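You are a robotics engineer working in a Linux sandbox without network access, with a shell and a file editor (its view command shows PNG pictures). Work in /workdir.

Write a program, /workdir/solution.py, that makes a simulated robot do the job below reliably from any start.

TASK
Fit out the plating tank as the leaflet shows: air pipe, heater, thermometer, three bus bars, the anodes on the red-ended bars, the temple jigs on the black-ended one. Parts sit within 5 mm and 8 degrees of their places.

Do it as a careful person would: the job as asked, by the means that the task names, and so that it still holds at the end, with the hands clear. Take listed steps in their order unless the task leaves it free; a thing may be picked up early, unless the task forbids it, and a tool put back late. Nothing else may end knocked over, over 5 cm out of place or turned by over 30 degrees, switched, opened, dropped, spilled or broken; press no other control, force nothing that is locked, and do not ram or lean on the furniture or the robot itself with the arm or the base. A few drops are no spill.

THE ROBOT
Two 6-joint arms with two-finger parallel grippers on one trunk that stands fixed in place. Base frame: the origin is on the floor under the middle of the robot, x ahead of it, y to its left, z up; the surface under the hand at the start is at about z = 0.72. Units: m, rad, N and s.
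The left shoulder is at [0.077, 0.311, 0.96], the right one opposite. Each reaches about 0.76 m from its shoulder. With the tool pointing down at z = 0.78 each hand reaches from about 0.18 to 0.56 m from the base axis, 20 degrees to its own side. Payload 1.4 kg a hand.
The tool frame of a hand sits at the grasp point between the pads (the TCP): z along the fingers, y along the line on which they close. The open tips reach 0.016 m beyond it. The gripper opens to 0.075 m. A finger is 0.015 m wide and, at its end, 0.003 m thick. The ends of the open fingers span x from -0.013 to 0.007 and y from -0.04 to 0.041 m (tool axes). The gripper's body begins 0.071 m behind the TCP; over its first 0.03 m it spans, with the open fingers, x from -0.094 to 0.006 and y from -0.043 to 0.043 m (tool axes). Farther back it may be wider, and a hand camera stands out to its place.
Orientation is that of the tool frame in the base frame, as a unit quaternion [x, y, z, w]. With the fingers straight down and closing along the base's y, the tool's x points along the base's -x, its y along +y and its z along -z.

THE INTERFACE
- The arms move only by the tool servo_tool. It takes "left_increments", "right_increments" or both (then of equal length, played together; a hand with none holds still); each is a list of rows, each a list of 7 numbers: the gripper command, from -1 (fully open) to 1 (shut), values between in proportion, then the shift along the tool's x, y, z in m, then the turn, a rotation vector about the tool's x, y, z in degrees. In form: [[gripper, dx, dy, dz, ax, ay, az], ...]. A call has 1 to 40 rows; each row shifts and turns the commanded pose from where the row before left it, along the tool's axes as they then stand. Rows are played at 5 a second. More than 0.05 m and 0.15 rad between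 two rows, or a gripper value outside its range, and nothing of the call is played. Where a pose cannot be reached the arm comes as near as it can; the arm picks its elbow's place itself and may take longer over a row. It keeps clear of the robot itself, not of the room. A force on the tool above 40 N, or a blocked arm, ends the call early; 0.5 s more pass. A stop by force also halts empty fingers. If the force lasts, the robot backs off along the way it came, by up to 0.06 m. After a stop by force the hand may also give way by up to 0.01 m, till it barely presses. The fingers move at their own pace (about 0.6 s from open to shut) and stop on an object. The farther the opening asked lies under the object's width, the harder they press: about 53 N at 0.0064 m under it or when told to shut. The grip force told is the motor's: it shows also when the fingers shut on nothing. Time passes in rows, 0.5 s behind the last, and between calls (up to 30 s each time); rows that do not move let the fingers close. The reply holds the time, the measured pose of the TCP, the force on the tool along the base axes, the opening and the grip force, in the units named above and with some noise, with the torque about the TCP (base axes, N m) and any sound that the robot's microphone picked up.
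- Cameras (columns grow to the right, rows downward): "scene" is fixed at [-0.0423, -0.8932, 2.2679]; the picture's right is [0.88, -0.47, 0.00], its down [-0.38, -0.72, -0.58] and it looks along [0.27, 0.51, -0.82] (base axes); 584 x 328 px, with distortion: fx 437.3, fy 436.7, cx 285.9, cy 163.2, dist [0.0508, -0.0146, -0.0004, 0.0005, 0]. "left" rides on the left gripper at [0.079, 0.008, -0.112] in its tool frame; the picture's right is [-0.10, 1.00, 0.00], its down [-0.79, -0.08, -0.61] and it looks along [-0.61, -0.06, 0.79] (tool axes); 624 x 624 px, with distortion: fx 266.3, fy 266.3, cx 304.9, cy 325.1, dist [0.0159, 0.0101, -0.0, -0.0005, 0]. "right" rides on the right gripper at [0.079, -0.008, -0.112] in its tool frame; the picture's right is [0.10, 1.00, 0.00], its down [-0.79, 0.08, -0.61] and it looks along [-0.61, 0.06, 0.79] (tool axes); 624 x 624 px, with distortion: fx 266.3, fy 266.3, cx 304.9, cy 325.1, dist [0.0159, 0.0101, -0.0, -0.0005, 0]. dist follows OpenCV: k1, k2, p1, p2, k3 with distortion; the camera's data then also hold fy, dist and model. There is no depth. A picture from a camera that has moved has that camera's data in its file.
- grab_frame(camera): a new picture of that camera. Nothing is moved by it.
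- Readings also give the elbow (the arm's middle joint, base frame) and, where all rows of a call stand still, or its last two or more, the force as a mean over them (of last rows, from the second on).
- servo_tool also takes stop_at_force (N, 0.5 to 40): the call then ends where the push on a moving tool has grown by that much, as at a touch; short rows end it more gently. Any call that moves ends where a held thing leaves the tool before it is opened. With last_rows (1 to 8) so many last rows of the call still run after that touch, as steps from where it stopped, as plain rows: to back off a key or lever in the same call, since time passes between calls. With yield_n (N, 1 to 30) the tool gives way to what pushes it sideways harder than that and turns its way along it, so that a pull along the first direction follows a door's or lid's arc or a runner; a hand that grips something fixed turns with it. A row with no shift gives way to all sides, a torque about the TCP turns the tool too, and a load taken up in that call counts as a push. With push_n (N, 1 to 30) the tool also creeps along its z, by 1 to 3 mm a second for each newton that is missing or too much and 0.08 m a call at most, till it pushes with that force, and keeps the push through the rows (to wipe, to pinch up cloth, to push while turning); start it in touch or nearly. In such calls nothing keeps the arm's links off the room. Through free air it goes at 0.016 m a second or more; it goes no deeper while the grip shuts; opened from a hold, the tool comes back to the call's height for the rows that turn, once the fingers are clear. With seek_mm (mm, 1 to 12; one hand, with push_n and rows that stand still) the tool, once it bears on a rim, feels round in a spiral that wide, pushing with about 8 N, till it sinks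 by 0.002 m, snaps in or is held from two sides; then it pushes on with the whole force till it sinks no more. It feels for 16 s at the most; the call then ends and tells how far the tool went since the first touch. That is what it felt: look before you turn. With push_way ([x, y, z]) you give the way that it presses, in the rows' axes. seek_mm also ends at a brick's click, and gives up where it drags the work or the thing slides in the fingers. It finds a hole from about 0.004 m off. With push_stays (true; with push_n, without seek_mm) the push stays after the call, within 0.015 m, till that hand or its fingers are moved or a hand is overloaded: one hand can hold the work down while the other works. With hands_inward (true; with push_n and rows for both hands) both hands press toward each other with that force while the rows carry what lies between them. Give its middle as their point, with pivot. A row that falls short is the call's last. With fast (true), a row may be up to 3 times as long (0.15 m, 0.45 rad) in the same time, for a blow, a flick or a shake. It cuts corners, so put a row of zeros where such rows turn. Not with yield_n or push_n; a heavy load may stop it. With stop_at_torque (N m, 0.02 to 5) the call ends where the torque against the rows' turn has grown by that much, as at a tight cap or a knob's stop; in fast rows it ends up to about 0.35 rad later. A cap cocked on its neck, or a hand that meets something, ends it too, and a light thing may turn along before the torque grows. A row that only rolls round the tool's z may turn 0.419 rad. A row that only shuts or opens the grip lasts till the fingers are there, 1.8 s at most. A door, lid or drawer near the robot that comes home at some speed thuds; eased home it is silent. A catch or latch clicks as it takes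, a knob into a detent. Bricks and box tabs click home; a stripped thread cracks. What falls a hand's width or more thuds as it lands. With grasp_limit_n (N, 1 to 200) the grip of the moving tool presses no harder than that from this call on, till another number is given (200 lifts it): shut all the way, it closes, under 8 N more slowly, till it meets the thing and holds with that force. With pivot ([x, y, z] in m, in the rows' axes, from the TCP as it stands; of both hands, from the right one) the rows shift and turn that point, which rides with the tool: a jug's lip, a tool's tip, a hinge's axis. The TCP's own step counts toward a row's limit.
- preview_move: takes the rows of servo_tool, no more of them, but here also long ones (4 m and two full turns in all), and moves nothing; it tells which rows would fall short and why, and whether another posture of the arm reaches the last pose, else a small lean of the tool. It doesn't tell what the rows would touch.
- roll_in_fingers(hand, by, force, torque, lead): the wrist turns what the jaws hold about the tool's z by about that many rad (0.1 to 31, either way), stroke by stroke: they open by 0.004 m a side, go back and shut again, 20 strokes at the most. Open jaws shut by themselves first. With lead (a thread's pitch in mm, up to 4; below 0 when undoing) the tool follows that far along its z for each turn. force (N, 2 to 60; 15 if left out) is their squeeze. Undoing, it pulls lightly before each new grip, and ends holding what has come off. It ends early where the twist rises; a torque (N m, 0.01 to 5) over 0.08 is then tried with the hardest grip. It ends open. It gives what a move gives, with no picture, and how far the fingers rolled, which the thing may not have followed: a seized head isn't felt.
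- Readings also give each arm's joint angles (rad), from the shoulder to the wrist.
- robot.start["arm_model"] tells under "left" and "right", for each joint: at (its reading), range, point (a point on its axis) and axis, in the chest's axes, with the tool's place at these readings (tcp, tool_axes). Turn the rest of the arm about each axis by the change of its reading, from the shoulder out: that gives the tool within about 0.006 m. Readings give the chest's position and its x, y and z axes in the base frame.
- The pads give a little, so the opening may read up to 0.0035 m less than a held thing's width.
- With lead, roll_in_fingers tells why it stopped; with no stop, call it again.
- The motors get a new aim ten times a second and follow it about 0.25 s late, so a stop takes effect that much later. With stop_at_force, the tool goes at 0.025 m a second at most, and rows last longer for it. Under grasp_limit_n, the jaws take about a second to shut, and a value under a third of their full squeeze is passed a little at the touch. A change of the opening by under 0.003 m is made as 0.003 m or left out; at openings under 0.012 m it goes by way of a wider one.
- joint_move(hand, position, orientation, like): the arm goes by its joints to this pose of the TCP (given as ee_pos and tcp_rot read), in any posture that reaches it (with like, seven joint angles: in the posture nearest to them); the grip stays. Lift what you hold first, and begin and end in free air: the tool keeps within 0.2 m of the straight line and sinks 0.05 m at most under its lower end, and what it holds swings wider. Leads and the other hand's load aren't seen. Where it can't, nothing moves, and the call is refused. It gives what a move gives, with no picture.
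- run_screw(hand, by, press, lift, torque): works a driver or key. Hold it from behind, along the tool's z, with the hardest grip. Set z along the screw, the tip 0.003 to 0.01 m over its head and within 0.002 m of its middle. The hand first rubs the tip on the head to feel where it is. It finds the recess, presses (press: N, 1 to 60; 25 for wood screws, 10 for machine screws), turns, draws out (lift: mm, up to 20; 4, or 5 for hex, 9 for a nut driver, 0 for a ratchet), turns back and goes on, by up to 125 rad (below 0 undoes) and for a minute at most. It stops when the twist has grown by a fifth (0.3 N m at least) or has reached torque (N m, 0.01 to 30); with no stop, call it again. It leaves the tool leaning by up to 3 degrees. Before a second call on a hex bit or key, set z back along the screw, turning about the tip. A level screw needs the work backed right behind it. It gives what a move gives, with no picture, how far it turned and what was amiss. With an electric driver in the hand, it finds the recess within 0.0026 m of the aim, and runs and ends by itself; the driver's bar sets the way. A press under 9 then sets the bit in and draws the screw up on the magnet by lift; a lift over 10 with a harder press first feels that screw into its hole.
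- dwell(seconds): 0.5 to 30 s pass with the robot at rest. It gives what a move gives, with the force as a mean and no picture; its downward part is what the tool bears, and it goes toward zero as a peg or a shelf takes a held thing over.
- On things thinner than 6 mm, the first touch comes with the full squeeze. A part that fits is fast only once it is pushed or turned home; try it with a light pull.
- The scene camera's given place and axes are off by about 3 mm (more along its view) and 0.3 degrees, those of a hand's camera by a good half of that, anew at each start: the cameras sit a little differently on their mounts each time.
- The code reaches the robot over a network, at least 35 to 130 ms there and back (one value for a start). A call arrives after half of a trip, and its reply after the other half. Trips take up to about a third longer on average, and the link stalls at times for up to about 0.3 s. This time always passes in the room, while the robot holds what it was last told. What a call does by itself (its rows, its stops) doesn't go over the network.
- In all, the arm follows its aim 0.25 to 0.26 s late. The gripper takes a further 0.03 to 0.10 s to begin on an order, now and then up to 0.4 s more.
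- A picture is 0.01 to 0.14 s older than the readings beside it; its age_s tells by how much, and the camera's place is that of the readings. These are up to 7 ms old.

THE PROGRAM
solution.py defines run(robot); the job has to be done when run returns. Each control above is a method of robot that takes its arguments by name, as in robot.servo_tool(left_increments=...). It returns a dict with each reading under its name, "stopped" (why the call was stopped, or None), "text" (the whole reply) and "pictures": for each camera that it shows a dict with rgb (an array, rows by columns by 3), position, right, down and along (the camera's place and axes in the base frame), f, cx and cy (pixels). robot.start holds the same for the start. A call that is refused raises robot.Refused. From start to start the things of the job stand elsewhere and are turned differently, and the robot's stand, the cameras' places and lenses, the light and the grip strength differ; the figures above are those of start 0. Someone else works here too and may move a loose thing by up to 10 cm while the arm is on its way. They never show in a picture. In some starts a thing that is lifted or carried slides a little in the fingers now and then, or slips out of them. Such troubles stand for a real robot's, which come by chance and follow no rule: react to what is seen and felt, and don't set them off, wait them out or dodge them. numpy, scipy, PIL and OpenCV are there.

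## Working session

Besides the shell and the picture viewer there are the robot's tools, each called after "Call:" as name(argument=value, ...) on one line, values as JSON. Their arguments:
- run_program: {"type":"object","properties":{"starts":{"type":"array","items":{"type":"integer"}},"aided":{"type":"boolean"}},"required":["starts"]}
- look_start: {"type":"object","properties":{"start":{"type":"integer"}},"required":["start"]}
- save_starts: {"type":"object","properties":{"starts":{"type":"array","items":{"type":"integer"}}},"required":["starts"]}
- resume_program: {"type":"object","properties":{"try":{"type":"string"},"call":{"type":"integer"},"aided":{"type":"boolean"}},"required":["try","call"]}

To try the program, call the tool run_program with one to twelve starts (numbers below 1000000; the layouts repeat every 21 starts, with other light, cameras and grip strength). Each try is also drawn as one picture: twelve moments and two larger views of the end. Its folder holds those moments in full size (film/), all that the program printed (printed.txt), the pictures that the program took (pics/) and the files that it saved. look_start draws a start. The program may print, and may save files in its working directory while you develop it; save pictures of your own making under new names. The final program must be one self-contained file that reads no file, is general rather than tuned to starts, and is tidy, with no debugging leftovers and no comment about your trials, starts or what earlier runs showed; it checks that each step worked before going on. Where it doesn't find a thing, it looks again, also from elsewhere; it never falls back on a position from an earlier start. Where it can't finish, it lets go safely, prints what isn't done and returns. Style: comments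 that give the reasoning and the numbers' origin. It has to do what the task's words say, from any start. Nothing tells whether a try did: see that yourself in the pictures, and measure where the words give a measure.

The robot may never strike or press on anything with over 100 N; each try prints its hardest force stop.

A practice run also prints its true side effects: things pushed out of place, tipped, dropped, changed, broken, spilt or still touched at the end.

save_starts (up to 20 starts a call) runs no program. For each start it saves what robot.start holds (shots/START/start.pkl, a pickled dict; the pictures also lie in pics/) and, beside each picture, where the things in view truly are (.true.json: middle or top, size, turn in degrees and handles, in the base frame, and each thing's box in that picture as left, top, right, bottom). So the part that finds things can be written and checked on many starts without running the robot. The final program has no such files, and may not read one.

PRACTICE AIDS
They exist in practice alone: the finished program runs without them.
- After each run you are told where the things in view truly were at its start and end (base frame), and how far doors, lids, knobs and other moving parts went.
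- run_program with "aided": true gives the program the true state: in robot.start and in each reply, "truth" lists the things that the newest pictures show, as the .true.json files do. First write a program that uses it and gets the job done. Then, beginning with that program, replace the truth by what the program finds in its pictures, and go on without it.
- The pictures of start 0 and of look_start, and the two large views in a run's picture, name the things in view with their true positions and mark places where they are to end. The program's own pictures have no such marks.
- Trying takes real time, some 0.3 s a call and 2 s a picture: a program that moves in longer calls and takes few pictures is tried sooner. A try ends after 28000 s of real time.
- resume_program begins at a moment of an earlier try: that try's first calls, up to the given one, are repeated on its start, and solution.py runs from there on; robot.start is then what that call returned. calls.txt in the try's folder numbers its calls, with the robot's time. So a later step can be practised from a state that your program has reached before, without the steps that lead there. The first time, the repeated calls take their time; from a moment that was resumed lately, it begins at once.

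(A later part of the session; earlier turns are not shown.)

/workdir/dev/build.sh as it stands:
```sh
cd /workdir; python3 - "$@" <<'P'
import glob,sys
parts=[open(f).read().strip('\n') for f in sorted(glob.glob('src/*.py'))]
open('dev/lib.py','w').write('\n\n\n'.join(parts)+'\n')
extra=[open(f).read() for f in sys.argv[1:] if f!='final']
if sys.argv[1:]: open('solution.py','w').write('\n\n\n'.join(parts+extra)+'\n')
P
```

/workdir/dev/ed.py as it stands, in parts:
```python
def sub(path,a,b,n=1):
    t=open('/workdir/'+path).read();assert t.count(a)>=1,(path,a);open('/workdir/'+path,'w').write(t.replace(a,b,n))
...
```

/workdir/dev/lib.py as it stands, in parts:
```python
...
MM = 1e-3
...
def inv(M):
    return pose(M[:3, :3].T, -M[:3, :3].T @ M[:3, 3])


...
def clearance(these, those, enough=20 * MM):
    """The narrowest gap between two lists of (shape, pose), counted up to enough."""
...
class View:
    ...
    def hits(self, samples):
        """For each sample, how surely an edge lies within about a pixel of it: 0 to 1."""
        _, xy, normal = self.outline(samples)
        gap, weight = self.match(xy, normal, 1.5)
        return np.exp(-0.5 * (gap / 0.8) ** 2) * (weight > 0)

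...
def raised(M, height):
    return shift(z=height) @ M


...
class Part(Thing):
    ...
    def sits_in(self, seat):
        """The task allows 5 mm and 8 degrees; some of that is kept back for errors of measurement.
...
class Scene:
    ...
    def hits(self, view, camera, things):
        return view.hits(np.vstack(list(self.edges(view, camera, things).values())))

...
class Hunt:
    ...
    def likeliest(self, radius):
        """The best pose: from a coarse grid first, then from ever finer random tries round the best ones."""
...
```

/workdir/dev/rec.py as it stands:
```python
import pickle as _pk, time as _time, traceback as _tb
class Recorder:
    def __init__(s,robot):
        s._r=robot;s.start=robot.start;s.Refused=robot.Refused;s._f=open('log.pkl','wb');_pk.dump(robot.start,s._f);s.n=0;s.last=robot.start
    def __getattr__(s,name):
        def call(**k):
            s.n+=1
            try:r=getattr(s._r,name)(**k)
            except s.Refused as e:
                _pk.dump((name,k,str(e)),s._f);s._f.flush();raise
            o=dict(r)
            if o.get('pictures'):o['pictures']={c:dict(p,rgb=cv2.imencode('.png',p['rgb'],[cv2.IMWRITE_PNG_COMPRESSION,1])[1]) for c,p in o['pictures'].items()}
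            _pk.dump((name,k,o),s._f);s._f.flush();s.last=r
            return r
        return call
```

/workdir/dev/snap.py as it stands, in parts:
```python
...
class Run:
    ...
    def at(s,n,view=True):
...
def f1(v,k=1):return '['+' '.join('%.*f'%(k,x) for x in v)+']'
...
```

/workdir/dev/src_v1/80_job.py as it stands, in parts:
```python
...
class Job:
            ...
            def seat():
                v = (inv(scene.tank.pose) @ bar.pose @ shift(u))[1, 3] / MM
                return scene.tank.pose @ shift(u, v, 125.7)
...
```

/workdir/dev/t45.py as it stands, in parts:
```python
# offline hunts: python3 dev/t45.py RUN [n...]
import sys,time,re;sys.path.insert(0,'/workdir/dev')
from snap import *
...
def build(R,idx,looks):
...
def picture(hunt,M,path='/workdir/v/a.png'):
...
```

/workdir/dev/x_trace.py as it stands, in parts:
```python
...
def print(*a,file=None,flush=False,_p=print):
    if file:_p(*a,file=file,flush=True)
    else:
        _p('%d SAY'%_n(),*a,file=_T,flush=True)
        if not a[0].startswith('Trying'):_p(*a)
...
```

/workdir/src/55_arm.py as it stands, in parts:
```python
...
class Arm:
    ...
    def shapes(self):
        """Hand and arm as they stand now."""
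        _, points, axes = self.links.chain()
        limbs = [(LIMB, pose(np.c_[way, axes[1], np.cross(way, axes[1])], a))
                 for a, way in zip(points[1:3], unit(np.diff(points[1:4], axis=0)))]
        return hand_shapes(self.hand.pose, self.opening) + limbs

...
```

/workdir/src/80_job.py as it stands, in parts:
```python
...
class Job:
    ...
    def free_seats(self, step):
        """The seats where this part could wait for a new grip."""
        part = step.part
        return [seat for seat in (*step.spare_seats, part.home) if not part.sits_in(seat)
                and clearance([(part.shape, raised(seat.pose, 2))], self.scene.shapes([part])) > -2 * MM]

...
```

```bash
cd /workdir && cat > dev/t50.py <<'EOF'
import sys,time;sys.path.insert(0,'/workdir/dev')
from t45 import *
R=Run('026_start58')
j,arm=R.at(317)
idx=j.belief.frames.index(j.scene.thermometer)
j,step,hunt,T=build(R,idx,[317,320,323,328,331,334])
print([ (s.fixture.name,s.u) for s in hunt.seats], hunt.fixture.name, hunt.spot)
t0=time.time();M=hunt.likeliest(.1);h=hunt.hits(M);print(h.mean(),len(h),f1(M[:3,3]/MM),time.time()-t0)
H=inv(hunt.fixture.pose)@step.part.home.pose
h=hunt.hits(H);print('home',h.mean(),len(h),f1(H[:3,3]/MM))
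picture(hunt,H)
EOF
OMP_NUM_THREADS=1 python3 dev/t50.py; cat src/20_models.py src/25_kinds.py
```

```text
[('tank', 111)] heater holder [0.38792496 0.17090174 0.83063923]
0.09004032085649868 90 [446.1 29.5 119.5] 11.242570161819458
home 0.4573617928126795 368 [25.0 -0.0 103.7]
# --------------------------------------------------------- models of the things
#
# All sizes are in mm. They were measured by fitting these very models to hand-camera
# pictures from many sides, and are good to about 0.3 mm. In every thing's own frame x
# runs along its long side to the robot's right, y away from the robot and z up.

def both(low, high):
    """A range and its mirror image."""
    return (low, high), (-low, -high)


def tank_shape():
    """Walls with three chamfered notches at each end, two sockets, six studs on the floor."""
    solids, holes = [box((-125, 125), (-75, 75), (0, 7.8))], [(-111, 26, 6.7), (111, 26, 3.4)]
    for s in (-1, 1):
        end = (s * 125, s * 133)
        solids += [box((-125, 125), (s * 75, s * 83), (0, 118)), box(end, (-83, 83), (0, 110)),
                   box((s * 99, s * 125), (15, 36.8), (102, 118))]
        for t in (-1, 1):
            for outline in ([(3.6, 110), (3.6, 116), (5.6, 118), (42.4, 118), (44.4, 116), (44.4, 110)],
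                            [(51.6, 110), (51.6, 116), (53.6, 118), (83, 118), (83, 110)]):
                solids.append(prism(end, [(t * y, z) for y, z in outline]))
        stud = [(0, 7.8), (0, 12.8), (3.5, 17.7), (7, 17.7), (7, 7.8)]
        solids += [prism((x - 6, x + 6), [(s * (30.3 + a), z) for a, z in stud]) for x in (-50, 50)]
        solids.append(Solid([(s * (86.2 + a), y, z) for y in (-8, 8) for a, z in stud]))
    return Shape(solids, [mark for x, y, radius in holes for mark in circle((x, y, 118), radius)], holes)


def stand_shape(half_length):
    """Two rails, as thick as a bus bar, on four posts."""
    post = half_length - 7.5
    solids = [box((-half_length, half_length), (-59.7, 59.7), (0, 11.5))]
    for y in (-35, 35):
        solids.append(box((-post, post), (y - 3, y + 3), (102.4, 117.5)))
        solids += [box(x, (y - 7.7, y + 7.7), (11.5, 119.7)) for x in both(post, half_length - 0.2)]
    return Shape(solids)


def holder_shape():
    solids = [box((-54.8, 54.8), (-29.8, 29.8), (0, 11.6)), box((-47.3, 47.3), (-15.8, 15.8), (82.1, 103.7))]
    solids += [box(x, (-15.8, 15.8), (11.6, 103.7)) for x in both(47.3, 54.8)]
    return Shape(solids, holes=[(-25, 0, 6.7), (25, 0, 3.4)])


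def rest_shape():
    solids = [box((-104, 104), (-43.7, 43.7), (0, 4.6))]
    for x in both(96, 104):
        solids.append(box(x, (-43.7, 43.7), (4.6, 12.3)))
        solids += [box(x, y, (12.3, 17.9)) for y in both(5.4, 24.6) + both(35.4, 43.7)]
    return Shape(solids)


def hook(strap):
    """Tab, bridge, strap and chamfered lip. The origin is where the bridge rests on a bar."""
    x = (-8.9, 8.9)
    return [box(x, (-2.8, 2.8), (3, 27.8)), box(x, (-6.9, 6.9), (0, 3)), box(x, (4, 6.9), (-strap, 0)),
            prism(x, [(-4, 0), (-6.9, 0), (-6.9, -13.6), (-4, -8.8)])]


def upright(low, high, radius, rims="", x=0, y=0):
    return rod((x, y, low), (x, y, high), radius, rims)


def pipe_shape():
    """A flat loop, its origin under the middle, and a riser with a collar."""
    runs = [(-80, 24, 80, 24), (-108, -24, 80, -24), (-80, -24, -80, 24), (80, -24, 80, 24)]
    riser = [(5.1, 118.8, 4.9, ""), (118.8, 142, 7.9, "ab"), (142, 154.3, 3.5, "b")]
    return Shape([rod((a, b, 5.1), (c, d, 5.1), 4.9) for a, b, c, d in runs]
                 + [upright(*piece, x=-108, y=-24) for piece in riser])


def bar_shape(hook_place=None):
    """A flat bar with end caps. Two white rings, 25 mm apart, mark each hook's place."""
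    solids = [box((-136, 136), (-2.9, 2.9), (-7.7, 7.7))]
    solids += [box(x, (-5.6, 5.6), (-9.3, 9.3)) for x in both(136, 159.3)]
    ring, marks = [(-3.1, -7.7), (-3.1, 7.9), (3.1, 7.9), (3.1, -7.7)], []
    for s, edge in itertools.product((-1, 1), (-13.5, -11.5, 11.5, 13.5) if hook_place else ()):
        for a, b, step in zip(ring, ring[1:], (4, 1, 4)):
            marks += line((s * hook_place + edge, *a), (s * hook_place + edge, *b), step=step)
    return Shape(solids, marks)


def finger_shape(s):
    """A wedge with a straight edge on the camera's side, and its slide. The pad stands out to y = 0."""
    tip, middle, root = ([(x, s * y, z) for x in (back, 6) for y in (1.2, thick)]
                         for z, back, thick in ((16, -5, 3), (-30, -33, 12), (-62, -62, 23)))
    return Shape([Solid(tip + middle), Solid(middle + root),
                  box((-92, 8), (-s * 35, s * 23), (-74, -66)), box((-92, 8), (s * 1.2, s * 23), (-66, -61))])


TANK = tank_shape()
ANODE_STAND = stand_shape(82)
JIG_STAND = stand_shape(74)
HOLDER = holder_shape()
BAR_REST = rest_shape()
PIPE = pipe_shape()
HEATER = Shape([upright(0, 29.6, 11.9, "ab"), upright(29.6, 36, 6.9, "b"), upright(-80, 0, 5.9)],
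               ball((0, 0, -80), 5.9))
THERMOMETER = Shape([upright(0, 14, 7.8, "a"), upright(14, 27.8, 13.3, "ab"), upright(-83.3, 0, 2.7)],
                    ball((0, 0, -83.3), 2.7))
BAR, RED_BAR, BLACK_BAR = bar_shape(), bar_shape(50), bar_shape(60)
ANODE = Shape(hook(46) + [box((-24.8, 24.8), (6.9, 11.9), (-93.8, -24))])
JIG = Shape(hook(93.6) + [box((-52, 52), (6.9, 8.9), (z - 2, z + 2)) for z in (-40, -56, -72, -88)])

# The hand, in the tool frame: fingers, body with motor and wrist, camera on its stick.
FINGERS = finger_shape(1), finger_shape(-1)
PALM = Shape([box((-94, 9), (-44, 44), (-90, -71)), rod((-44, 0, -90), (-44, 0, -200), 31)])
CAMERA = Shape([rod((-15, 0, -125), (79, 0, -118), 12), box((66, 99), (-21, 21), (-135, -104))])
LIMB = Shape([rod((-20, 0, 0), (280, 0, 0), 38)])  # upper arm or forearm

# The furniture, in the base frame: the table, the leaflet on its bench at the back, and
# the shelf that carries the robot's arms.
FURNITURE = Shape([box((280, 950), (-750, 600), (680, 720)), box((685, 950), (-320, 180), (720, 845)),
                   Solid([(x, y, z) for y in (-290, 150) for x, z in ((690, 840), (950, 840), (885, 1110))]),
                   box((-50, 165), (-430, 430), (850, 895))])


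def hand_shapes(tool, opening):
    return [(PALM, tool), (FINGERS[0], tool @ shift(y=opening / 2)), (FINGERS[1], tool @ shift(y=-opening / 2))]


def hand_at(point, azimuth, tilt):
    """The tool at a point (mm), its fingers leaning from straight down toward the azimuth.

    The fingers close level, and the camera is on the side that they point away from."""
    return shift(*point) @ turn("z", azimuth) @ turn("y", 180 - tilt)
# ------------------------------------------------- how each part is handled

class Kind:
    """Lengths are in mm, in the part's own frame.

    The pads close on width at point, from one of the azimuths. way_out leads from the
    seat up into free air and way_in back down. Their rows are (u, v, height, step): a
    place to stop at and the length of the steps that lead there. u counts away from the
    fixture's middle. tips are the points that have to be right on the way. Let go, the
    part tilts by hang and has so much play in its seat. Where the reach is short, it may
    lean toward the robot by one of the leans, about a point pivots[n] below it at stop n.
    Where room is short, the pads may tip it toward the robot by one of the skews as they close."""

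    def __init__(self, point, width, azimuths, way_out, way_in, tips, play, hang=0, leans=(0,), pivots=(), skews=(0,)):
        self.point, self.width, self.opening = np.array(point) * MM, width, width + 16
        self.way_out, self.way_in, self.tips = way_out, way_in, np.array(tips) * MM
        self.play, self.hang, self.leans, self.pivots, self.skews = play, hang, leans, pivots, skews
        self.grips = np.array([hand_at(point, azimuth, tilt) for azimuth in azimuths for tilt in range(10, 58, 3)])
        # A part that has fallen may have to be taken at any tilt, off the pads' middle, or by the fingertips alone.
        steep = np.array([hand_at(point, azimuth, tilt) for azimuth in azimuths for tilt in range(-90, 91, 10)])
        self.odd_grips = np.vstack([steep @ shift(x, 0, z) for x in (0, -5, 5) for z in (0, -6, -11)])


def straight(*stops):
    return [(0, 0, height, step) for height, step in stops]


def rod_kind(width):
    """Heater and thermometer reach 86 mm into holes with under a millimetre to spare."""
    return Kind((0, 0, 21), width, range(0, 360, 10), straight((9, 3), (96, 8)),
                straight((108, 3), (93, 3), (76, 2.5), (0, 8)), [(0, 0, -85)], slack(0.5, 0.5, 0.3, 1, 1, 0.1))


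def hook_kind(way_down, tip, hang, inward=0, **leaning):
    """A hook passes its bar a little behind its seat, so that strap and plate clear it. Before
    its lip, which is 14 mm long, gets there, it is drawn in until the strap touches the bar."""
    return Kind((0, 0, 21.5), 17.8, (90,), [(0, 0, 16, 4), (-inward, 1, 26, 5), (-inward, 1, 106, 12)],
                [(-inward, *stop) for stop in way_down] + [(0, -1.5, 22, 5), (0, 0, 0, 3)],
                [tip], slack(2, 0.6, 0.3, 1.3, 0.3, 1), hang, **leaning)


def stand_kind(u, azimuth):
    """A stand is only drawn along the table, by a free stretch of its near rail. Pushed, it would tip."""
    kind = Kind((u, -35, 116), 6, (azimuth,), [], straight((0, 3)), [(0, 0, 0)], slack(2, 2, 0.1, 0.1, 0.1, 1))
    kind.grips = np.vstack([kind.grips, kind.grips @ turn("z", 180)])
    return kind


KINDS = {
    "anode stand": stand_kind(0, 0),
    "jig stand": stand_kind(38, 180),
    "air pipe": Kind((-108, -24, 130), 15.8, range(0, 360, 10), straight((25, 8)),
                     straight((125, 4), (60, 12), (20, 8), (0, 3)), [(-80, -24, 0), (80, 24, 0)],
                     slack(1.2, 1.2, 0.3, 0.7, 0.3, 0.8)),
    "heater": rod_kind(23.8),
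    "thermometer": rod_kind(26.6),
    # The far bar lies beyond the reach of an upright hand. Leaning, it still finds its
    # notches by their chamfers, and it rights itself when let go. Its upper edge is kept
    # clear of the dial and the heater's head first, its lower edge over the notches later.
    "bus bar": Kind((0, 0, 6), 5.8, (0, 180), straight((12, 4), (45, 12)),
                    straight((45, 3), (24, 5), (16, 3), (9, 3), (0, 2.5)), [(-129, 0, -8), (129, 0, -8)],
                    slack(2, 0.7, 0.3, 0.6, 0.1, 0.3), leans=range(0, 35, 2), pivots=(-3, -2, 2, 7, 7.7),
                    skews=(0, 6, 12)),
    "anode": hook_kind([(3.5, 110, 4), (3.5, 42, 10)], (0, 0, -10), -4, leans=(0, 4, 8, 12), pivots=(110,)),
    # A jig's wires would graze the heater's head or the dial: it comes down 11 mm farther in.
    "jig": hook_kind([(2, 114, 3), (2, 102, 3), (2, 86, 3), (1.5, 44, 10)], (0, 5, -50), -2.2, inward=11),
}
```

View /workdir/v/a.png

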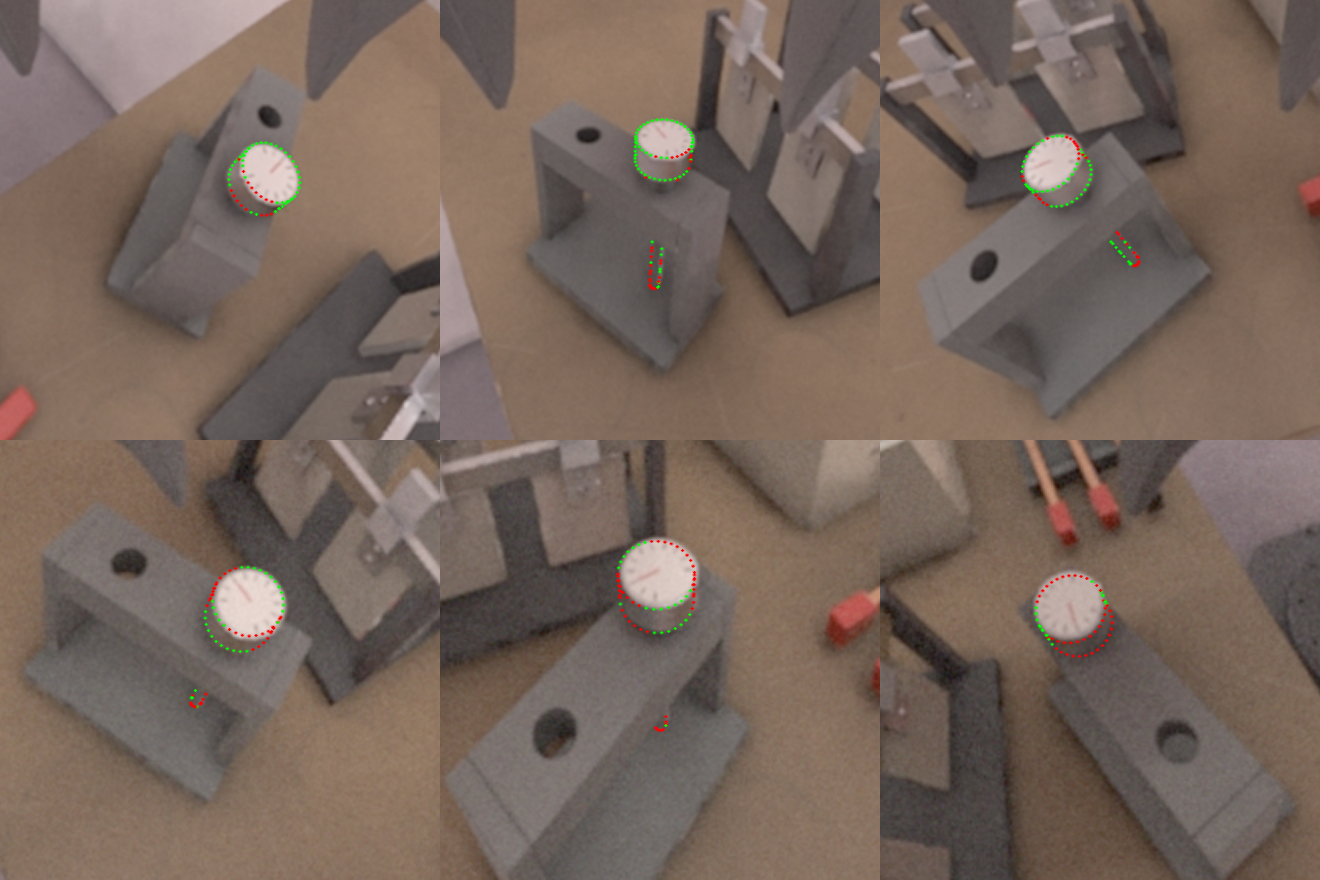

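```bash
cd /workdir && cat src/10_geometry.py
```

```text
import collections
import contextlib
import functools
import itertools

import cv2
import numpy as np
from scipy.linalg import block_diag
from scipy.spatial import ConvexHull, cKDTree
from scipy.spatial.transform import Rotation

MM = 1e-3
TABLE = 0.72


# ---------------------------------------------------------------- rigid poses

def pose(R=np.eye(3), p=(0, 0, 0)):
    M = np.eye(4)
    M[:3, :3], M[:3, 3] = R, p
    return M


def shift(x=0.0, y=0.0, z=0.0):
    """A pure shift, in millimetres."""
    return pose(p=np.array([x, y, z]) * MM)


def rot(vector):
    return cv2.Rodrigues(np.asarray(vector, float))[0]


def rotvec(R):
    return Rotation.from_matrix(R[:3, :3]).as_rotvec()


def turn(axis, degrees):
    """A pure turn about 'x', 'y' or 'z'."""
    return pose(rot(np.eye(3)["xyz".index(axis)] * np.radians(degrees)))


def inv(M):
    return pose(M[:3, :3].T, -M[:3, :3].T @ M[:3, 3])


def apply(M, points):
    return np.asarray(points) @ M[:3, :3].T + M[:3, 3]


def unit(v):
    return v / np.maximum(np.linalg.norm(v, axis=-1, keepdims=True), 1e-12)


def screw(x):
    """The pose reached by the small motion x = (shift, turn); for one motion or many."""
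    v, w = x[..., :3], x[..., 3:]
    M = np.zeros(x.shape[:-1] + (4, 4))
    M[..., :3, :3], M[..., 3, 3] = Rotation.from_rotvec(w).as_matrix(), 1
    M[..., :3, 3] = v + np.cross(w, v / 2 + np.cross(w, v) / 6)
    return M


def adjoint(M):
    """The matrix that takes a small motion from M's own frame to the frame outside."""
    A = np.kron(np.eye(2), M[:3, :3])
    A[:3, 3:] = np.cross(M[:3, 3], M[:3, :3].T).T
    return A


def between(A, B, share):
    """The pose that share of the straight way from A to B."""
    D = inv(A) @ B
    return A @ pose(rot(share * rotvec(D)), share * D[:3, 3])


def slack(x, y, z, about_x, about_y, about_z):
    """Standard deviations of a pose, given in mm and degrees."""
    return np.r_[np.array([x, y, z]) * MM, np.radians([about_x, about_y, about_z])]


def angle_between(A, B):
    return np.degrees(np.linalg.norm(rotvec(A[:3, :3].T @ B[:3, :3])))


def distance(A, B):
    return np.linalg.norm(A[:3, 3] - B[:3, 3])


def yaw_of(M):
    return np.degrees(np.arctan2(M[1, 0], M[0, 0]))


def on_table(x, y, yaw):
    return pose(p=(x, y, TABLE)) @ turn("z", yaw)


# --------------------------------------------------------------------- shapes

class Solid:
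    """The convex hull of some points (mm), with sample points along its edges.

    A sample is (point, tangent, radius, two face normals). Its radius is zero on a
    crease; on a cylinder it is the signed way from the axis out to the outline."""

    def __init__(self, points, creases=True):
        self.corners = np.array(points, float) * MM
        planes = ConvexHull(self.corners).equations
        first = [i for i, p in enumerate(planes) if (planes[:i, :3] @ p[:3] < 1 - 1e-7).all()]
        self.planes = planes[first]
        self.samples = []
        if creases:
            on = np.abs(self.corners @ self.planes[:, :3].T + self.planes[:, 3]) < 1e-7
            for i, j in itertools.combinations(range(len(on)), 2):
                faces = self.planes[on[i] & on[j], :3]
                if len(faces) == 2:
                    self.samples += line(points[i], points[j], 0, *faces)


def line(a, b, radius=0, n1=(0, 0, 0), n2=(0, 0, 0), step=2.5):
    a, b = np.array(a, float), np.array(b, float)
    count = max(1, int(np.linalg.norm(b - a) / step + 0.37))
    return [np.r_[(a + (b - a) * (k + 0.5) / count) * MM, unit(b - a), radius * MM, n1, n2]
            for k in range(count)]


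def spokes(axis, count):
    e1 = unit(np.cross(axis, np.eye(3)[np.argmin(np.abs(axis) + [0, 0.01, 0.02])]))
    t = np.arange(count)[:, None] * 2 * np.pi / count
    return np.cos(t) * e1 + np.sin(t) * np.cross(axis, e1)


def circle(centre, radius, axis=(0, 0, 1)):
    return [np.r_[(np.array(centre) + radius * e) * MM, np.cross(axis, e), np.zeros(7)]
            for e in spokes(np.array(axis, float), max(10, int(2.6 * radius + 0.37)))]


def ball(centre, radius):
    """Outline samples of a sphere: from any side, some of them make up its lower half."""
    return [np.r_[np.array(centre) * MM, unit(e + [0, 0, rise]), radius * MM, np.zeros(6)]
            for rise in (-0.8, 0, 0.8) for e in spokes(np.array([0, 0, 1.0]), 6)]


def box(x, y, z, creases=True):
    return Solid(list(itertools.product(x, y, z)), creases)


def prism(x, outline, creases=True):
    """An outline in (y, z), drawn out from x[0] to x[1]."""
    return Solid([(a, y, z) for a in x for y, z in outline], creases)


def rod(a, b, radius, rims=""):
    a, b = np.array(a, float), np.array(b, float)
    axis = unit(b - a)
    solid = Solid([end + radius * e for end in (a, b) for e in spokes(axis, 10)], False)
    solid.samples = line(a, b, radius) + line(a, b, -radius)
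    if "a" in rims:
        solid.samples += circle(a, radius, -axis)
    if "b" in rims:
        solid.samples += circle(b, radius, axis)
    return solid


class Shape:
    """A union of solids, plus marks (edge samples that belong to no solid), less upright holes (x, y, radius)."""

    def __init__(self, solids, marks=(), holes=()):
        self.solids, self.holes = solids, np.array(holes) * MM
        self.planes = np.tile([0, 0, 1.0, -1e3], (len(solids), 12, 1))
        for row, solid in zip(self.planes, solids):
            row[:len(solid.planes)] = solid.planes
        self.centres = np.array([s.corners.mean(0) for s in solids])
        self.radii = np.array([np.linalg.norm(s.corners - c, axis=1).max()
                               for s, c in zip(solids, self.centres)])
        self.corners = np.vstack([s.corners for s in solids])
        samples = np.array([x for s in solids for x in s.samples] + list(marks)).reshape(-1, 13)
        # A seam between two flush solids is no edge. Of the four quadrants round
        # a true edge, one (convex) or three (concave) are filled.
        p, n1, n2 = samples[:, :3], samples[:, 7:10], samples[:, 10:]
        a, b = unit(n1 - n2), unit(n1 + n2)
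        side1 = unit(n1 - n2 * (n1 * n2).sum(1, keepdims=True)) - 0.3 * n2
        side2 = unit(n2 - n1 * (n1 * n2).sum(1, keepdims=True)) - 0.3 * n1
        filled = sum((self.depth(p + 0.2 * MM * d) < 0).astype(int) for d in (side1, side2, b))
        self.samples = samples[(filled % 2 == 0) | ~a.any(1), :7]
        self.probes = np.vstack([samples[::2, [0, 1, 2, 6]], np.c_[self.corners, 0 * self.corners[:, 0]]])
        self.low, self.high = self.corners.min(0), self.corners.max(0)
        self.centre, self.size = (self.low + self.high) / 2, np.linalg.norm(self.high - self.low) / 2

    def depth(self, points):
        """A lower bound of each point's distance from the shape; below zero inside."""
        planes = self.planes.transpose(1, 0, 2).reshape(-1, 4)
        d = planes[:, :3] @ points.T + planes[:, 3:]
        d = d.reshape(12, len(self.solids), len(points)).max(0).min(0)
        for x, y, radius in self.holes:
            d = np.maximum(d, radius - np.hypot(points[:, 0] - x, points[:, 1] - y))
        return d

    def hides(self, eye, points, grow=-0.25 * MM):
        """Which of the points this shape hides from the eye (all in its own frame)."""
        rays, to = points - eye, self.centres - eye
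        t = np.clip(rays @ to.T / (rays * rays).sum(1, keepdims=True), 0, 1)
        miss = (to * to).sum(1) - 2 * t * (rays @ to.T) + t * t * (rays * rays).sum(1, keepdims=True)
        i, s = np.nonzero(miss < (self.radii + abs(grow)) ** 2)
        slope = np.einsum("nfk,nk->nf", self.planes[s, :, :3], rays[i])
        t = -(self.planes[..., :3] @ eye + self.planes[..., 3] - grow)[s] / np.where(slope == 0, 1e-12, slope)
        enter = np.where(slope < 0, t, 0).max(1)
        leave = np.where(slope >= 0, t, 1).min(1)
        hidden = np.zeros(len(points), bool)
        hidden[i[np.maximum(enter, 0) < np.minimum(leave, 1)]] = True
        return hidden


def clearance(these, those, enough=20 * MM):
    """The narrowest gap between two lists of (shape, pose), counted up to enough."""
    least = enough
    for (a, A), (b, B) in itertools.product(these, those):
        if np.linalg.norm(apply(A, a.centre) - apply(B, b.centre)) > a.size + b.size + least:
            continue
        for probe, solid, M in ((a, b, inv(B) @ A), (b, a, inv(A) @ B)):
            points, radius = apply(M, probe.probes[:, :3]), np.abs(probe.probes[:, 3])
            near = np.maximum(solid.low - points, points - solid.high).max(1) < least + radius
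            if near.any():
                least = min(least, (solid.depth(points[near]) - radius[near]).min())
    return least
```

```bash
cd /workdir && cat > dev/t51.py <<'EOF'
import sys,time;sys.path.insert(0,'/workdir/dev')
from t45 import *
R=Run('026_start58')
j,arm=R.at(317)
for part in (j.scene.thermometer,j.scene.heater):
  print(part.name,part.lost,part.parent.name if hasattr(part.parent,'name') else 'table',part.sits_in(part.home))
  for t in j.scene.things:
    if t.located and t is not part:
        c=clearance([(part.shape,raised(part.home.pose,2))],[(t.shape,t.pose)])
        if c<0.02:print('   ',t.name,c/MM)
EOF
OMP_NUM_THREADS=1 python3 dev/t51.py
```

```text
thermometer True table False
    heater holder -4.400002380337579
heater False tank False
    heater holder -5.203085667406268
```

```bash
cd /workdir && cat dev/ed.py && python3 - <<'EOF'
import sys;sys.path.insert(0,'/workdir/dev')
from ed import *
sub('src/80_job.py','''                and clearance([(part.shape, raised(seat.pose, 2))], self.scene.shapes([part])) > -2 * MM]''','''                and clearance([(part.shape, raised(seat.pose, 2))], self.scene.shapes([part, seat.fixture])) > -2 * MM]''')
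EOF
bash dev/build.sh && sed -i 's/^picture(hunt,H)/picture(hunt,M)/' dev/t50.py && OMP_NUM_THREADS=1 python3 dev/t50.py; cat src/55_arm.py src/70_planner.py
```

```text
def sub(path,a,b,n=1):
    t=open('/workdir/'+path).read();assert t.count(a)>=1,(path,a);open('/workdir/'+path,'w').write(t.replace(a,b,n))
def cut(path,a,b,new):
    t=open('/workdir/'+path).read();i=t.index(a);j=t.index(b,i) if b else len(t);open('/workdir/'+path,'w').write(t[:i]+new+t[j:])
[('tank', 111), ('heater holder', 25)] heater holder [0.38792496 0.17090174 0.83063923]
0.7205772714884109 356 [25.9 -0.3 103.8] 11.090943813323975
home 0.4573617928126795 368 [25.0 -0.0 103.7]
# ------------------------------------------------------------------- the arms

class Trouble(Exception):
    """A step did not go as planned."""


class Stuck(Exception):
    """Trying again would not help."""


def raised(M, height):
    return shift(z=height) @ M


def subdivide(poses, step):
    """The poses after the first, with more between them at most step mm or step / 4 degrees apart."""
    result = []
    for A, B in zip(poses, poses[1:]):
        count = int(max(distance(A, B) / MM, 4 * angle_between(A, B)) / step) + 1
        result += [between(A, B, k / count) for k in range(1, count + 1)]
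    return result


class Arm:
    """Moves one hand to true poses, as far as the belief knows the arm's errors.

    Three poses are kept in the motors' terms: where they read, where they are meant to
    read (the aim), and the command. The command leads each joint by what its friction
    will cost, and adds trims that are learnt from the misses."""

    DRAG = np.array([1.5, 4, 4, 10, 11, 9]) * 1e-3  # rad by which a joint trails a slow command
    FINGERTIPS = np.array([[0, 0, 8 * MM]])

    def __init__(self, robot, belief, side):
        self.robot, self.side = robot, side
        self.linkage = Linkage(robot.start, side)
        self.links = Links(belief, self.linkage)
        self.hand = Frame(belief, self.links, np.eye(4), slack(0.5, 0.5, 0.5, 0.2, 0.2, 0.2))
        self.read = self.aim = self.command = self.linkage.tool(self.linkage.at_start)
        self.mount = inv(self.read) @ camera_pose(robot.start["pictures"][side])
        self.camera = Frame(belief, self.hand, self.mount, slack(1.2, 1.2, 2, 0.2, 0.2, 0.2))
        self.lead, self.joint_trim, self.trim = np.zeros(6), np.zeros(6), np.zeros(3)
        self.grip, self.opening = -1.0, robot.start[side + "_grip_width"] / MM
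        self.force, self.rides_high = np.zeros(3), 0.0  # the latter: how far above its aim the free hand came to rest
        self.in_step = False  # whether self.command is exactly the robot's own commanded pose
        self.held = self.first_hold = None  # the part in the hand, and its pose there when it was taken

    def shapes(self):
        """Hand and arm as they stand now."""
        _, points, axes = self.links.chain()
        limbs = [(LIMB, pose(np.c_[way, axes[1], np.cross(way, axes[1])], a))
                 for a, way in zip(points[1:3], unit(np.diff(points[1:4], axis=0)))]
        return hand_shapes(self.hand.pose, self.opening) + limbs

    def note(self, reply):
        self.read, self.opening = tool_pose(reply, self.side), reply[self.side + "_grip_width"] / MM
        self.force = reply[self.side + "_wrist_force"]
        self.links.read(self.linkage.angles(self.read))

    def wait(self, seconds=0.5):
        self.note(self.robot.dwell(seconds=seconds))

    def picture(self):
        self.wait()
        # A picture's pose has more digits than a reading, so it serves as the reading.
        view = View(self.robot.grab_frame(camera=self.side)["pictures"][self.side])
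        self.read = view.pose @ inv(self.mount)
        self.links.read(self.linkage.angles(self.read))
        return view

    def get_in_step(self):
        """Stay where the hand is, by a move after which the commanded pose is known exactly."""
        here = self.read
        self.note(self.robot.joint_move(hand=self.side, position=here[:3, 3].tolist(),
                                        orientation=Rotation.from_matrix(here[:3, :3]).as_quat().tolist(),
                                        like=self.linkage.readings(self.linkage.angles(here)).tolist()))
        self.aim, self.command, self.in_step = here, here, True

    def play(self, commands, pace, **options):
        """Command these poses in turn, at pace mm a row. False if the robot stopped short."""
        way = [self.command] + subdivide([self.command] + commands, pace)
        for first in range(0, len(way) - 1, 40):
            stretch = way[first:first + 41]
            steps = [inv(A) @ B for A, B in zip(stretch, stretch[1:])]
            rows = [[self.grip, *D[:3, 3].tolist(), *np.degrees(rotvec(D)).tolist()] for D in steps]
            reply = self.robot.servo_tool(**{self.side + "_increments": rows}, **options)
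            self.note(reply)
            if reply["stopped"]:
                # The robot leaves its command on the way, as far along as the tool got, unless it says otherwise.
                on_the_way = min(stretch[:1] + subdivide(stretch, 1), key=lambda M: distance(M, self.read))
                self.command = self.read if "now the measured" in reply["stopped"] else on_the_way
                self.aim, self.in_step = self.read, False
                return False
            self.command = stretch[-1]
        return True

    def aim_at(self, tool):
        """Make this true pose the aim, and return the command for it."""
        q = self.links.motors_for(tool @ inv(self.hand.value))
        self.lead = (self.lead + 4 * (q - self.linkage.angles(self.aim)) / self.DRAG).clip(-1, 1)
        self.aim = self.linkage.tool(q)
        return pose(p=self.trim) @ self.linkage.tool(q + self.lead * self.DRAG + self.joint_trim)

    def miss(self, points):
        """The way from where these points of the hand are to their aim."""
        return apply(self.aim, points) - apply(self.read, points)

    def trim_wrist(self, gain):
        """Take back a share of the last miss in direction, and return that miss (rad)."""
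        miss = self.linkage.angles(self.aim) - self.links.q
        miss = np.array([miss[1:4].sum(), miss[4], miss[5]])  # the three pitches add up
        self.joint_trim[3:] += gain * miss.clip(-0.03, 0.03)
        return np.abs(miss).max()

    def go(self, tools, pace=30):
        """Straight from pose to pose, through free air. What it falls short by is mostly sag, and starts the trims."""
        self.trim, self.joint_trim = np.zeros(3), np.zeros(6)
        if not self.play([self.aim_at(tool) for tool in tools], pace):
            raise Trouble("the %s arm was stopped on its way" % self.side)
        self.trim_wrist(0.8)
        self.rides_high = max(0.0, self.read[2, 3] - self.aim[2, 3])

    def step_to(self, tool, points):
        """One short, slow step that takes back 0.4 of the last miss of these points.

        Each step scatters by about half a millimetre, so taking back more would only add noise."""
        self.trim = (self.trim + 0.4 * self.miss(points).mean(0).clip(-3 * MM, 3 * MM)).clip(-10 * MM, 10 * MM)
        return self.play([self.aim_at(tool)], 12, stop_at_force=40)

    def settle(self, tool, points, within):
        """In free air, turn the hand to this pose and bring these points to within so many mm."""
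        for _ in range(5):
            self.step_to(tool, points)
            if self.trim_wrist(0.4) < 0.012 and np.linalg.norm(self.miss(points), axis=1).max() < within * MM:
                break

    def is_borne(self):
        """Whether something holds the sinking hand up.

        Friction alone reads as up to 4 N. A hard touch gives 9 N at 4 mm above the command;
        one at the far end of a long part is softer, and shows only in the height."""
        above = self.read[2, 3] - self.linkage.tool(self.linkage.angles(self.aim) + self.joint_trim)[2, 3] - self.trim[2]
        return above > (3.5 * MM if self.force[2] > 5 else 6.5 * MM + self.rides_high)

    def creep(self, start, end, points, step):
        """From one pose to the next in short steps. False, and no longer pressing, if the hand is held back."""
        way, free = unit(apply(end, points).mean(0) - apply(start, points).mean(0)), self.trim
        for tool in subdivide([start, end], step):
            for again in range(4):
                moving = self.step_to(tool, points)
                lag = self.miss(points).mean(0) @ way
                if not moving or (way[2] < -0.5 and again and lag > 2.5 * MM and self.is_borne()):
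                    self.trim, self.aim = free, self.read
                    self.play([self.aim_at(self.hand.pose)], 12)
                    return False
                if lag < 3 * MM:
                    break
            free = self.trim if lag < 1.5 * MM else free
        return True

    def open_to(self, width):
        """Set the fingers; 0 shuts them with full force."""
        self.grip = float(np.clip(1 - width / 37.5, -1, 1))
        self.play([self.command] * 2, 12)
# ------------------------------------------------------------------- planning

# Which arm takes a part by which grip to which seat. For skew and lean, see Kind.
Plan = collections.namedtuple("Plan", "cost arm grip skew lean seat")


def poses_in(seat, kind, lean):
    # A leaning bar cannot sink as far into its notches: 0.1 mm less a degree.
    poses = [seat.pose @ shift(u * np.sign(seat.u), v, height) for u, v, height, _ in kind.way_in]
    for stop, depth in enumerate(kind.pivots):
        short = max(0, 0.1 * lean - kind.way_in[stop][2])
        poses[stop] = poses[stop] @ shift(z=short - depth) @ turn("x", lean) @ shift(z=depth)
    return poses


class Planner:
    def __init__(self, scene):
        self.scene = scene

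    def obstacles(self, without):
        return self.scene.shapes(without) + [(FURNITURE, np.eye(4))]

    def escape(self, part):
        """A way out for a part that is astray: a sidestep, then up or along its own length to above the rims.

        Returns the poses, and whether that way is free."""
        M, obstacles = part.pose, self.scene.shapes([part])
        rise = max(25 * MM, TABLE + 130 * MM - apply(M, part.shape.corners)[:, 2].min())
        ways = [(pose(p=side * MM * M[:3, 1] + (0, 0, 4 * MM)) @ M, pose(p=side * MM * M[:3, 1] + rise * along) @ M)
                for side in (0, -4, 4, -8, 8, -12, 12) for along in [np.eye(3)[2]] + [M[:3, 2]] * int(M[2, 2] > 0.7)]
        gaps = np.array([[clearance([(part.shape, P)], obstacles, 3 * MM) for P in [A] + subdivide([A, B], 6)]
                         for A, B in ways])
        best = np.argmax(gaps.mean(1) + gaps.min(1) - [0.1 * distance(A, M) for A, _ in ways])
        # Errors may put the part a little inside what it leans on. But it must not lift what lies above it.
        return [M, *ways[best]], gaps[best].min() > min(0, clearance([(part.shape, M)], obstacles)) - 3 * MM

    def way_out(self, part, source, skew=0):
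        """The part's poses from a seat, or from where it is, into free air; and the step lengths between them."""
        if source is part and part.astray:
            return self.escape(part)[0], (3, 6)
        kind, start = part.kind, source.pose @ turn("x", skew)
        outward = np.sign((part.seat if source is part else source).u)
        poses = [start @ turn("x", -kind.hang) @ shift(u * outward, v, height) for u, v, height, _ in kind.way_out]
        return [start] + poses, [stop[3] for stop in kind.way_out]

    def transfer(self, part, seat, source=None):
        """The best plan to take the part to the seat, or None. The source is as for way_out; with none it is in a hand."""
        kind, options = part.kind, []
        arms, grips, skews = self.scene.arms, kind.grips, kind.skews
        if source is None:
            arms, grips, skews = [arm for arm in arms if arm.held is part], inv(part.value)[None], (0,)
        elif source is part and part.astray:
            if not self.escape(part)[1]:
                return None
            grips, skews = kind.odd_grips, (0,)
        ways = {skew: self.way_out(part, source, skew)[0] if source else [] for skew in skews}
        # Prefer a hand that is near upright and has the part in the middle of its pads, ...
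        oddness = (np.abs(np.degrees(np.arccos(-grips[:, 2, 2])) - 25) / 10
                   + np.linalg.norm(grips[:, :3, 3] - kind.point, axis=1) / (4 * MM))
        for arm, skew, lean in itertools.product(arms, skews, kind.leans):
            tools = np.array(ways[skew] + poses_in(seat, kind, lean))[:, None] @ grips
            margin = arm.links.margin(tools).min(0)
            wrist_yaw = np.degrees(np.abs(arm.linkage.angles(tools)[..., 4])).max(0)
            # ... straight on its arm and well inside its range.
            costs = oddness + wrist_yaw / 30 + (skew + lean) / 5 + ((0.035 - margin).clip(0) / 0.012) ** 2
            options += [(Plan(costs[i], arm, grips[i], skew, lean, seat), i, tools[-1, i])
                        for i in np.flatnonzero(margin > (6 * MM if source else 2 * MM))]
        obstacles, best = self.obstacles([part]), None

        def gap(tool):
            """The fingertips should keep 4 mm from things, the rest of the hand 12 mm."""
            return min(3 * clearance(hand_shapes(tool, kind.opening)[1:], obstacles, 4 * MM),
                       clearance([(PALM, tool), (CAMERA, tool)], obstacles, 12 * MM))

        @functools.cache
        def gap_at_source(i, skew):
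            least = 12 * MM
            for height in (0, 30, 60, 100) if source else ():  # the hand comes straight down
                least = least > 0 and min(least, gap(raised(ways[skew][0] @ grips[i], height)))
            return least

        for plan, i, seated in sorted(options, key=lambda option: option[0].cost):
            if best and plan.cost > best.cost:
                break
            least = gap_at_source(i, plan.skew) > 0 and min(gap_at_source(i, plan.skew), gap(seated))
            plan = plan._replace(cost=plan.cost + (12 * MM - least) / (2 * MM))
            if least > 0 and (not best or plan.cost < best.cost):
                best = plan
        return best

    def route(self, arm, goal):
        """Tool poses from where the hand is to the goal: up by the shoulder, across by the joints, down."""
        start, root = arm.hand.pose, arm.links.root
        obstacles = self.obstacles([arm.held])
        obstacles += [s for other in self.scene.arms if other is not arm
                      for s in other.shapes() + [(CAMERA, other.hand.pose)]]

        def gap(tool):
            load = [(arm.held.shape, tool @ arm.held.value)] if arm.held else []
            return clearance(hand_shapes(tool, arm.opening) + [(CAMERA, tool)] + load, obstacles, 25 * MM)

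        def lifted(tool, height):
            q = arm.linkage.angles(inv(root) @ tool)
            angle = max(0, height - tool[2, 3]) / np.linalg.norm(tool[:2, 3] - root[:2, 3] - arm.linkage.base[:2])
            return arm.links.nearest(q + angle * np.array([0, -1, 0, 0.5, 0, 0]))

        best, ends = (-np.inf, None), [(tool, gap(tool)) for tool in (start, goal)]
        for height in (0, 0.94, 0.97, 1.0, 1.03, 1.06, 1.1):
            corners = [lifted(start, 0), lifted(start, height), lifted(goal, height), lifted(goal, 0)]
            way = [root @ arm.linkage.tool(a + (b - a) * share) for a, b in zip(corners, corners[1:])
                   for share in np.linspace(0, 1, int(np.abs(b - a).max() / 0.04) + 2)[1:] if (a != b).any()]
            way = way or [start]
            # The gap may be as narrow as it is at either end, and must widen from there.
            spare = min(gap(tool) - min(20 * MM, *(g + 0.15 * distance(tool, end) - MM for end, g in ends))
                        for tool in way)
            best = max(best, (spare, way), key=lambda option: option[0])
            if spare >= 0:
                break
        if best[0] < -12 * MM:
            raise Trouble("no free way for the %s hand" % arm.side)
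        return best[1]
```

```bash
cd /workdir && bash dev/build.sh dev/rec.py dev/x_trace.py dev/x_run.py && cat dev/x_trace.py | head -120
```

```text
import os as _os
_T=open('trace.txt','w')
def _log(*a):print(*a,file=_T,flush=True)
def _f(v,k=1):return '['+' '.join('%.*f'%(k,x) for x in v)+']'
def _d(D):return _f(D[:3,3]/MM)+_f(np.degrees(rotvec(D)))
def _draw(view,groups,s=1):
    im=cv2.resize((255*(view.rgb[...,::-1]/255)**.7).astype(np.uint8),None,fx=s,fy=s,interpolation=cv2.INTER_CUBIC)
    for smp in groups:
        if not len(smp):continue
        _,xy,n=view.outline(smp);gap,w=view.match(xy,n,1.5)
        for p,g,k in zip(xy,gap,w):
            cv2.circle(im,tuple(np.round(((p+.5)*s-.5)*16).astype(int)),10,(0,255,0) if k>0 and abs(g)<1 else (0,0,255),-1,cv2.LINE_AA,4)
    return np.ascontiguousarray(im[::-1,::-1])
class _S:seat=None;part=None;job=None;sup={}
def _wrap(cls,name,after=None,before=None):
    f=getattr(cls,name)
    def g(s,*a,**k):
        if before:before(s,*a,**k)
        r=f(s,*a,**k)
        if after:after(s,r,*a,**k)
        return r
    setattr(cls,name,g)
def _n():return _S.job.left.robot.n
def _play(s,r,commands,*a,**k):
    L=s.robot.last
    _log('    %d %s play%d at'%(_n(),s.side[0],len(commands)),_f(s.read[:3,3]/MM,0),'miss',_f((s.read[:3,3]-s.aim[:3,3])/MM),_f(np.degrees(rotvec(s.read@inv(s.aim)))),
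         'trim',_f(s.trim/MM),'F',_f(L[s.side+'_wrist_force'],0),'w %.1f'%s.opening,L['stopped'] or '',L.get('sound','') or '')
_wrap(Arm,'play',_play)
def _look(s,r,arm,*a):
    _S.arm=arm;_S.t=_n()
    _log('  %d LOOK %s'%(_n(),arm.side[0]),' '.join('%s %.2f'%(t.name[:5],v) for t,v in s.supports.items()));_pic()
def _pic():
    s=_S.job;_os.makedirs('look',exist_ok=True)
    cv2.imwrite('look/%04d.jpg'%_n(),_draw(s.view,s.scene.edges(s.view,_S.arm.camera,[t for t in s.scene.things if t.located]).values()))
_wrap(Job,'look',_look)
_SN=open('snap.pkl','wb')
def _snap(a,r):
    j=_S.job;F=j.belief.frames;ix=lambda f:None if f is None else F.index(f)
    _pk.dump(dict(n=_n(),side=a.side,cov=j.belief.cov,frames=[(ix(f.parent),f.value,getattr(f,'lost',None)) for f in F],
        bars=[(b.shape is RED_BAR)+2*(b.shape is BLACK_BAR) for b in j.scene.bars],arms=[(x.links.q,x.opening,ix(x.held)) for x in j.arms]),_SN);_SN.flush()
_wrap(Arm,'picture',_snap)
def print(*a,file=None,flush=False,_p=print):
    if file:_p(*a,file=file,flush=True)
    else:
        _p('%d SAY'%_n(),*a,file=_T,flush=True)
        if not a[0].startswith('Trying'):_p(*a)
def _loose(sc,r,view,camera,p,*a):
    s=_S.job;arm=_S.arm;_pic()
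    txt='      = %s %.2f%s'%(p.name,sc.support(view,camera,[p]),'' if r else ' UNSEEN')
    if not _S.seat and not getattr(_S,'plan',None):txt+=' seat'+_d(inv(p.seat.pose)@p.pose)
    if _S.seat:txt+=' seat'+_d(inv(_S.seat.pose)@p.pose)+' sd'+_f(np.sqrt(np.diag(s.belief.spread(p.relative_to(s.scene.tank))))[:3]/MM)
    if getattr(_S,'plan',None):txt+=' grip'+_d(inv(p.pose)@arm.hand.pose@inv(_S.plan.grip)@pose(p=_S.plan.grip[:3,3])@pose(p=-_S.plan.grip[:3,3]))
    T=[t for t in arm.robot.last.get('truth',[]) if p.name in t['name']]
    if T:
        c=apply(p.pose,p.shape.centre-[0,0,.003*(p.name in('heater','thermometer'))]);t=min(T,key=lambda t:np.linalg.norm(c-t['centre']))
        txt+=' true'+_f((t['centre']-c)/MM)+' tilt %s'%t['tilt']
    _log(txt)
_wrap(Scene,'observe_loose',_loose)
def _pick(s,part,plan):
    _S.plan=plan;_S.seat=None;z=plan.grip[:3,2]
    _log('%d PICK %s %s az %.0f tilt %.0f lean %d'%(_n(),part.name,plan.arm.side,np.degrees(np.arctan2(z[1],z[0])),np.degrees(np.arccos(-z[2])),plan.lean))
_wrap(Job,'close_on',before=_pick)
def _put(s,plan):_S.seat=plan.seat;_log('%d PUT %s %s u %.0f v %.0f lean %d'%(_n(),plan.arm.held.name,getattr(plan.seat.fixture,'name','table'),*(plan.seat.local[:2,3]/MM),plan.lean))
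_wrap(Job,'put',before=_put)
def _init(s,r,*a):_S.job=s
_wrap(Job,'__init__',_init)
def _audit(s,*a):_S.seat=_S.plan=None;_log('%d AUDIT'%_n())
_wrap(Job,'audit',before=_audit)
_wrap(Job,'find_part',lambda s,r,st:_log('%d FOUND'%_n(),st.part.name,_d(inv(st.part.seat.pose)@st.part.pose)),lambda s,st:_log('%d FIND'%_n(),st.name))
_wrap(Job,'find_fixture',before=lambda s,f:_log('%d FIND'%_n(),f.name))
```

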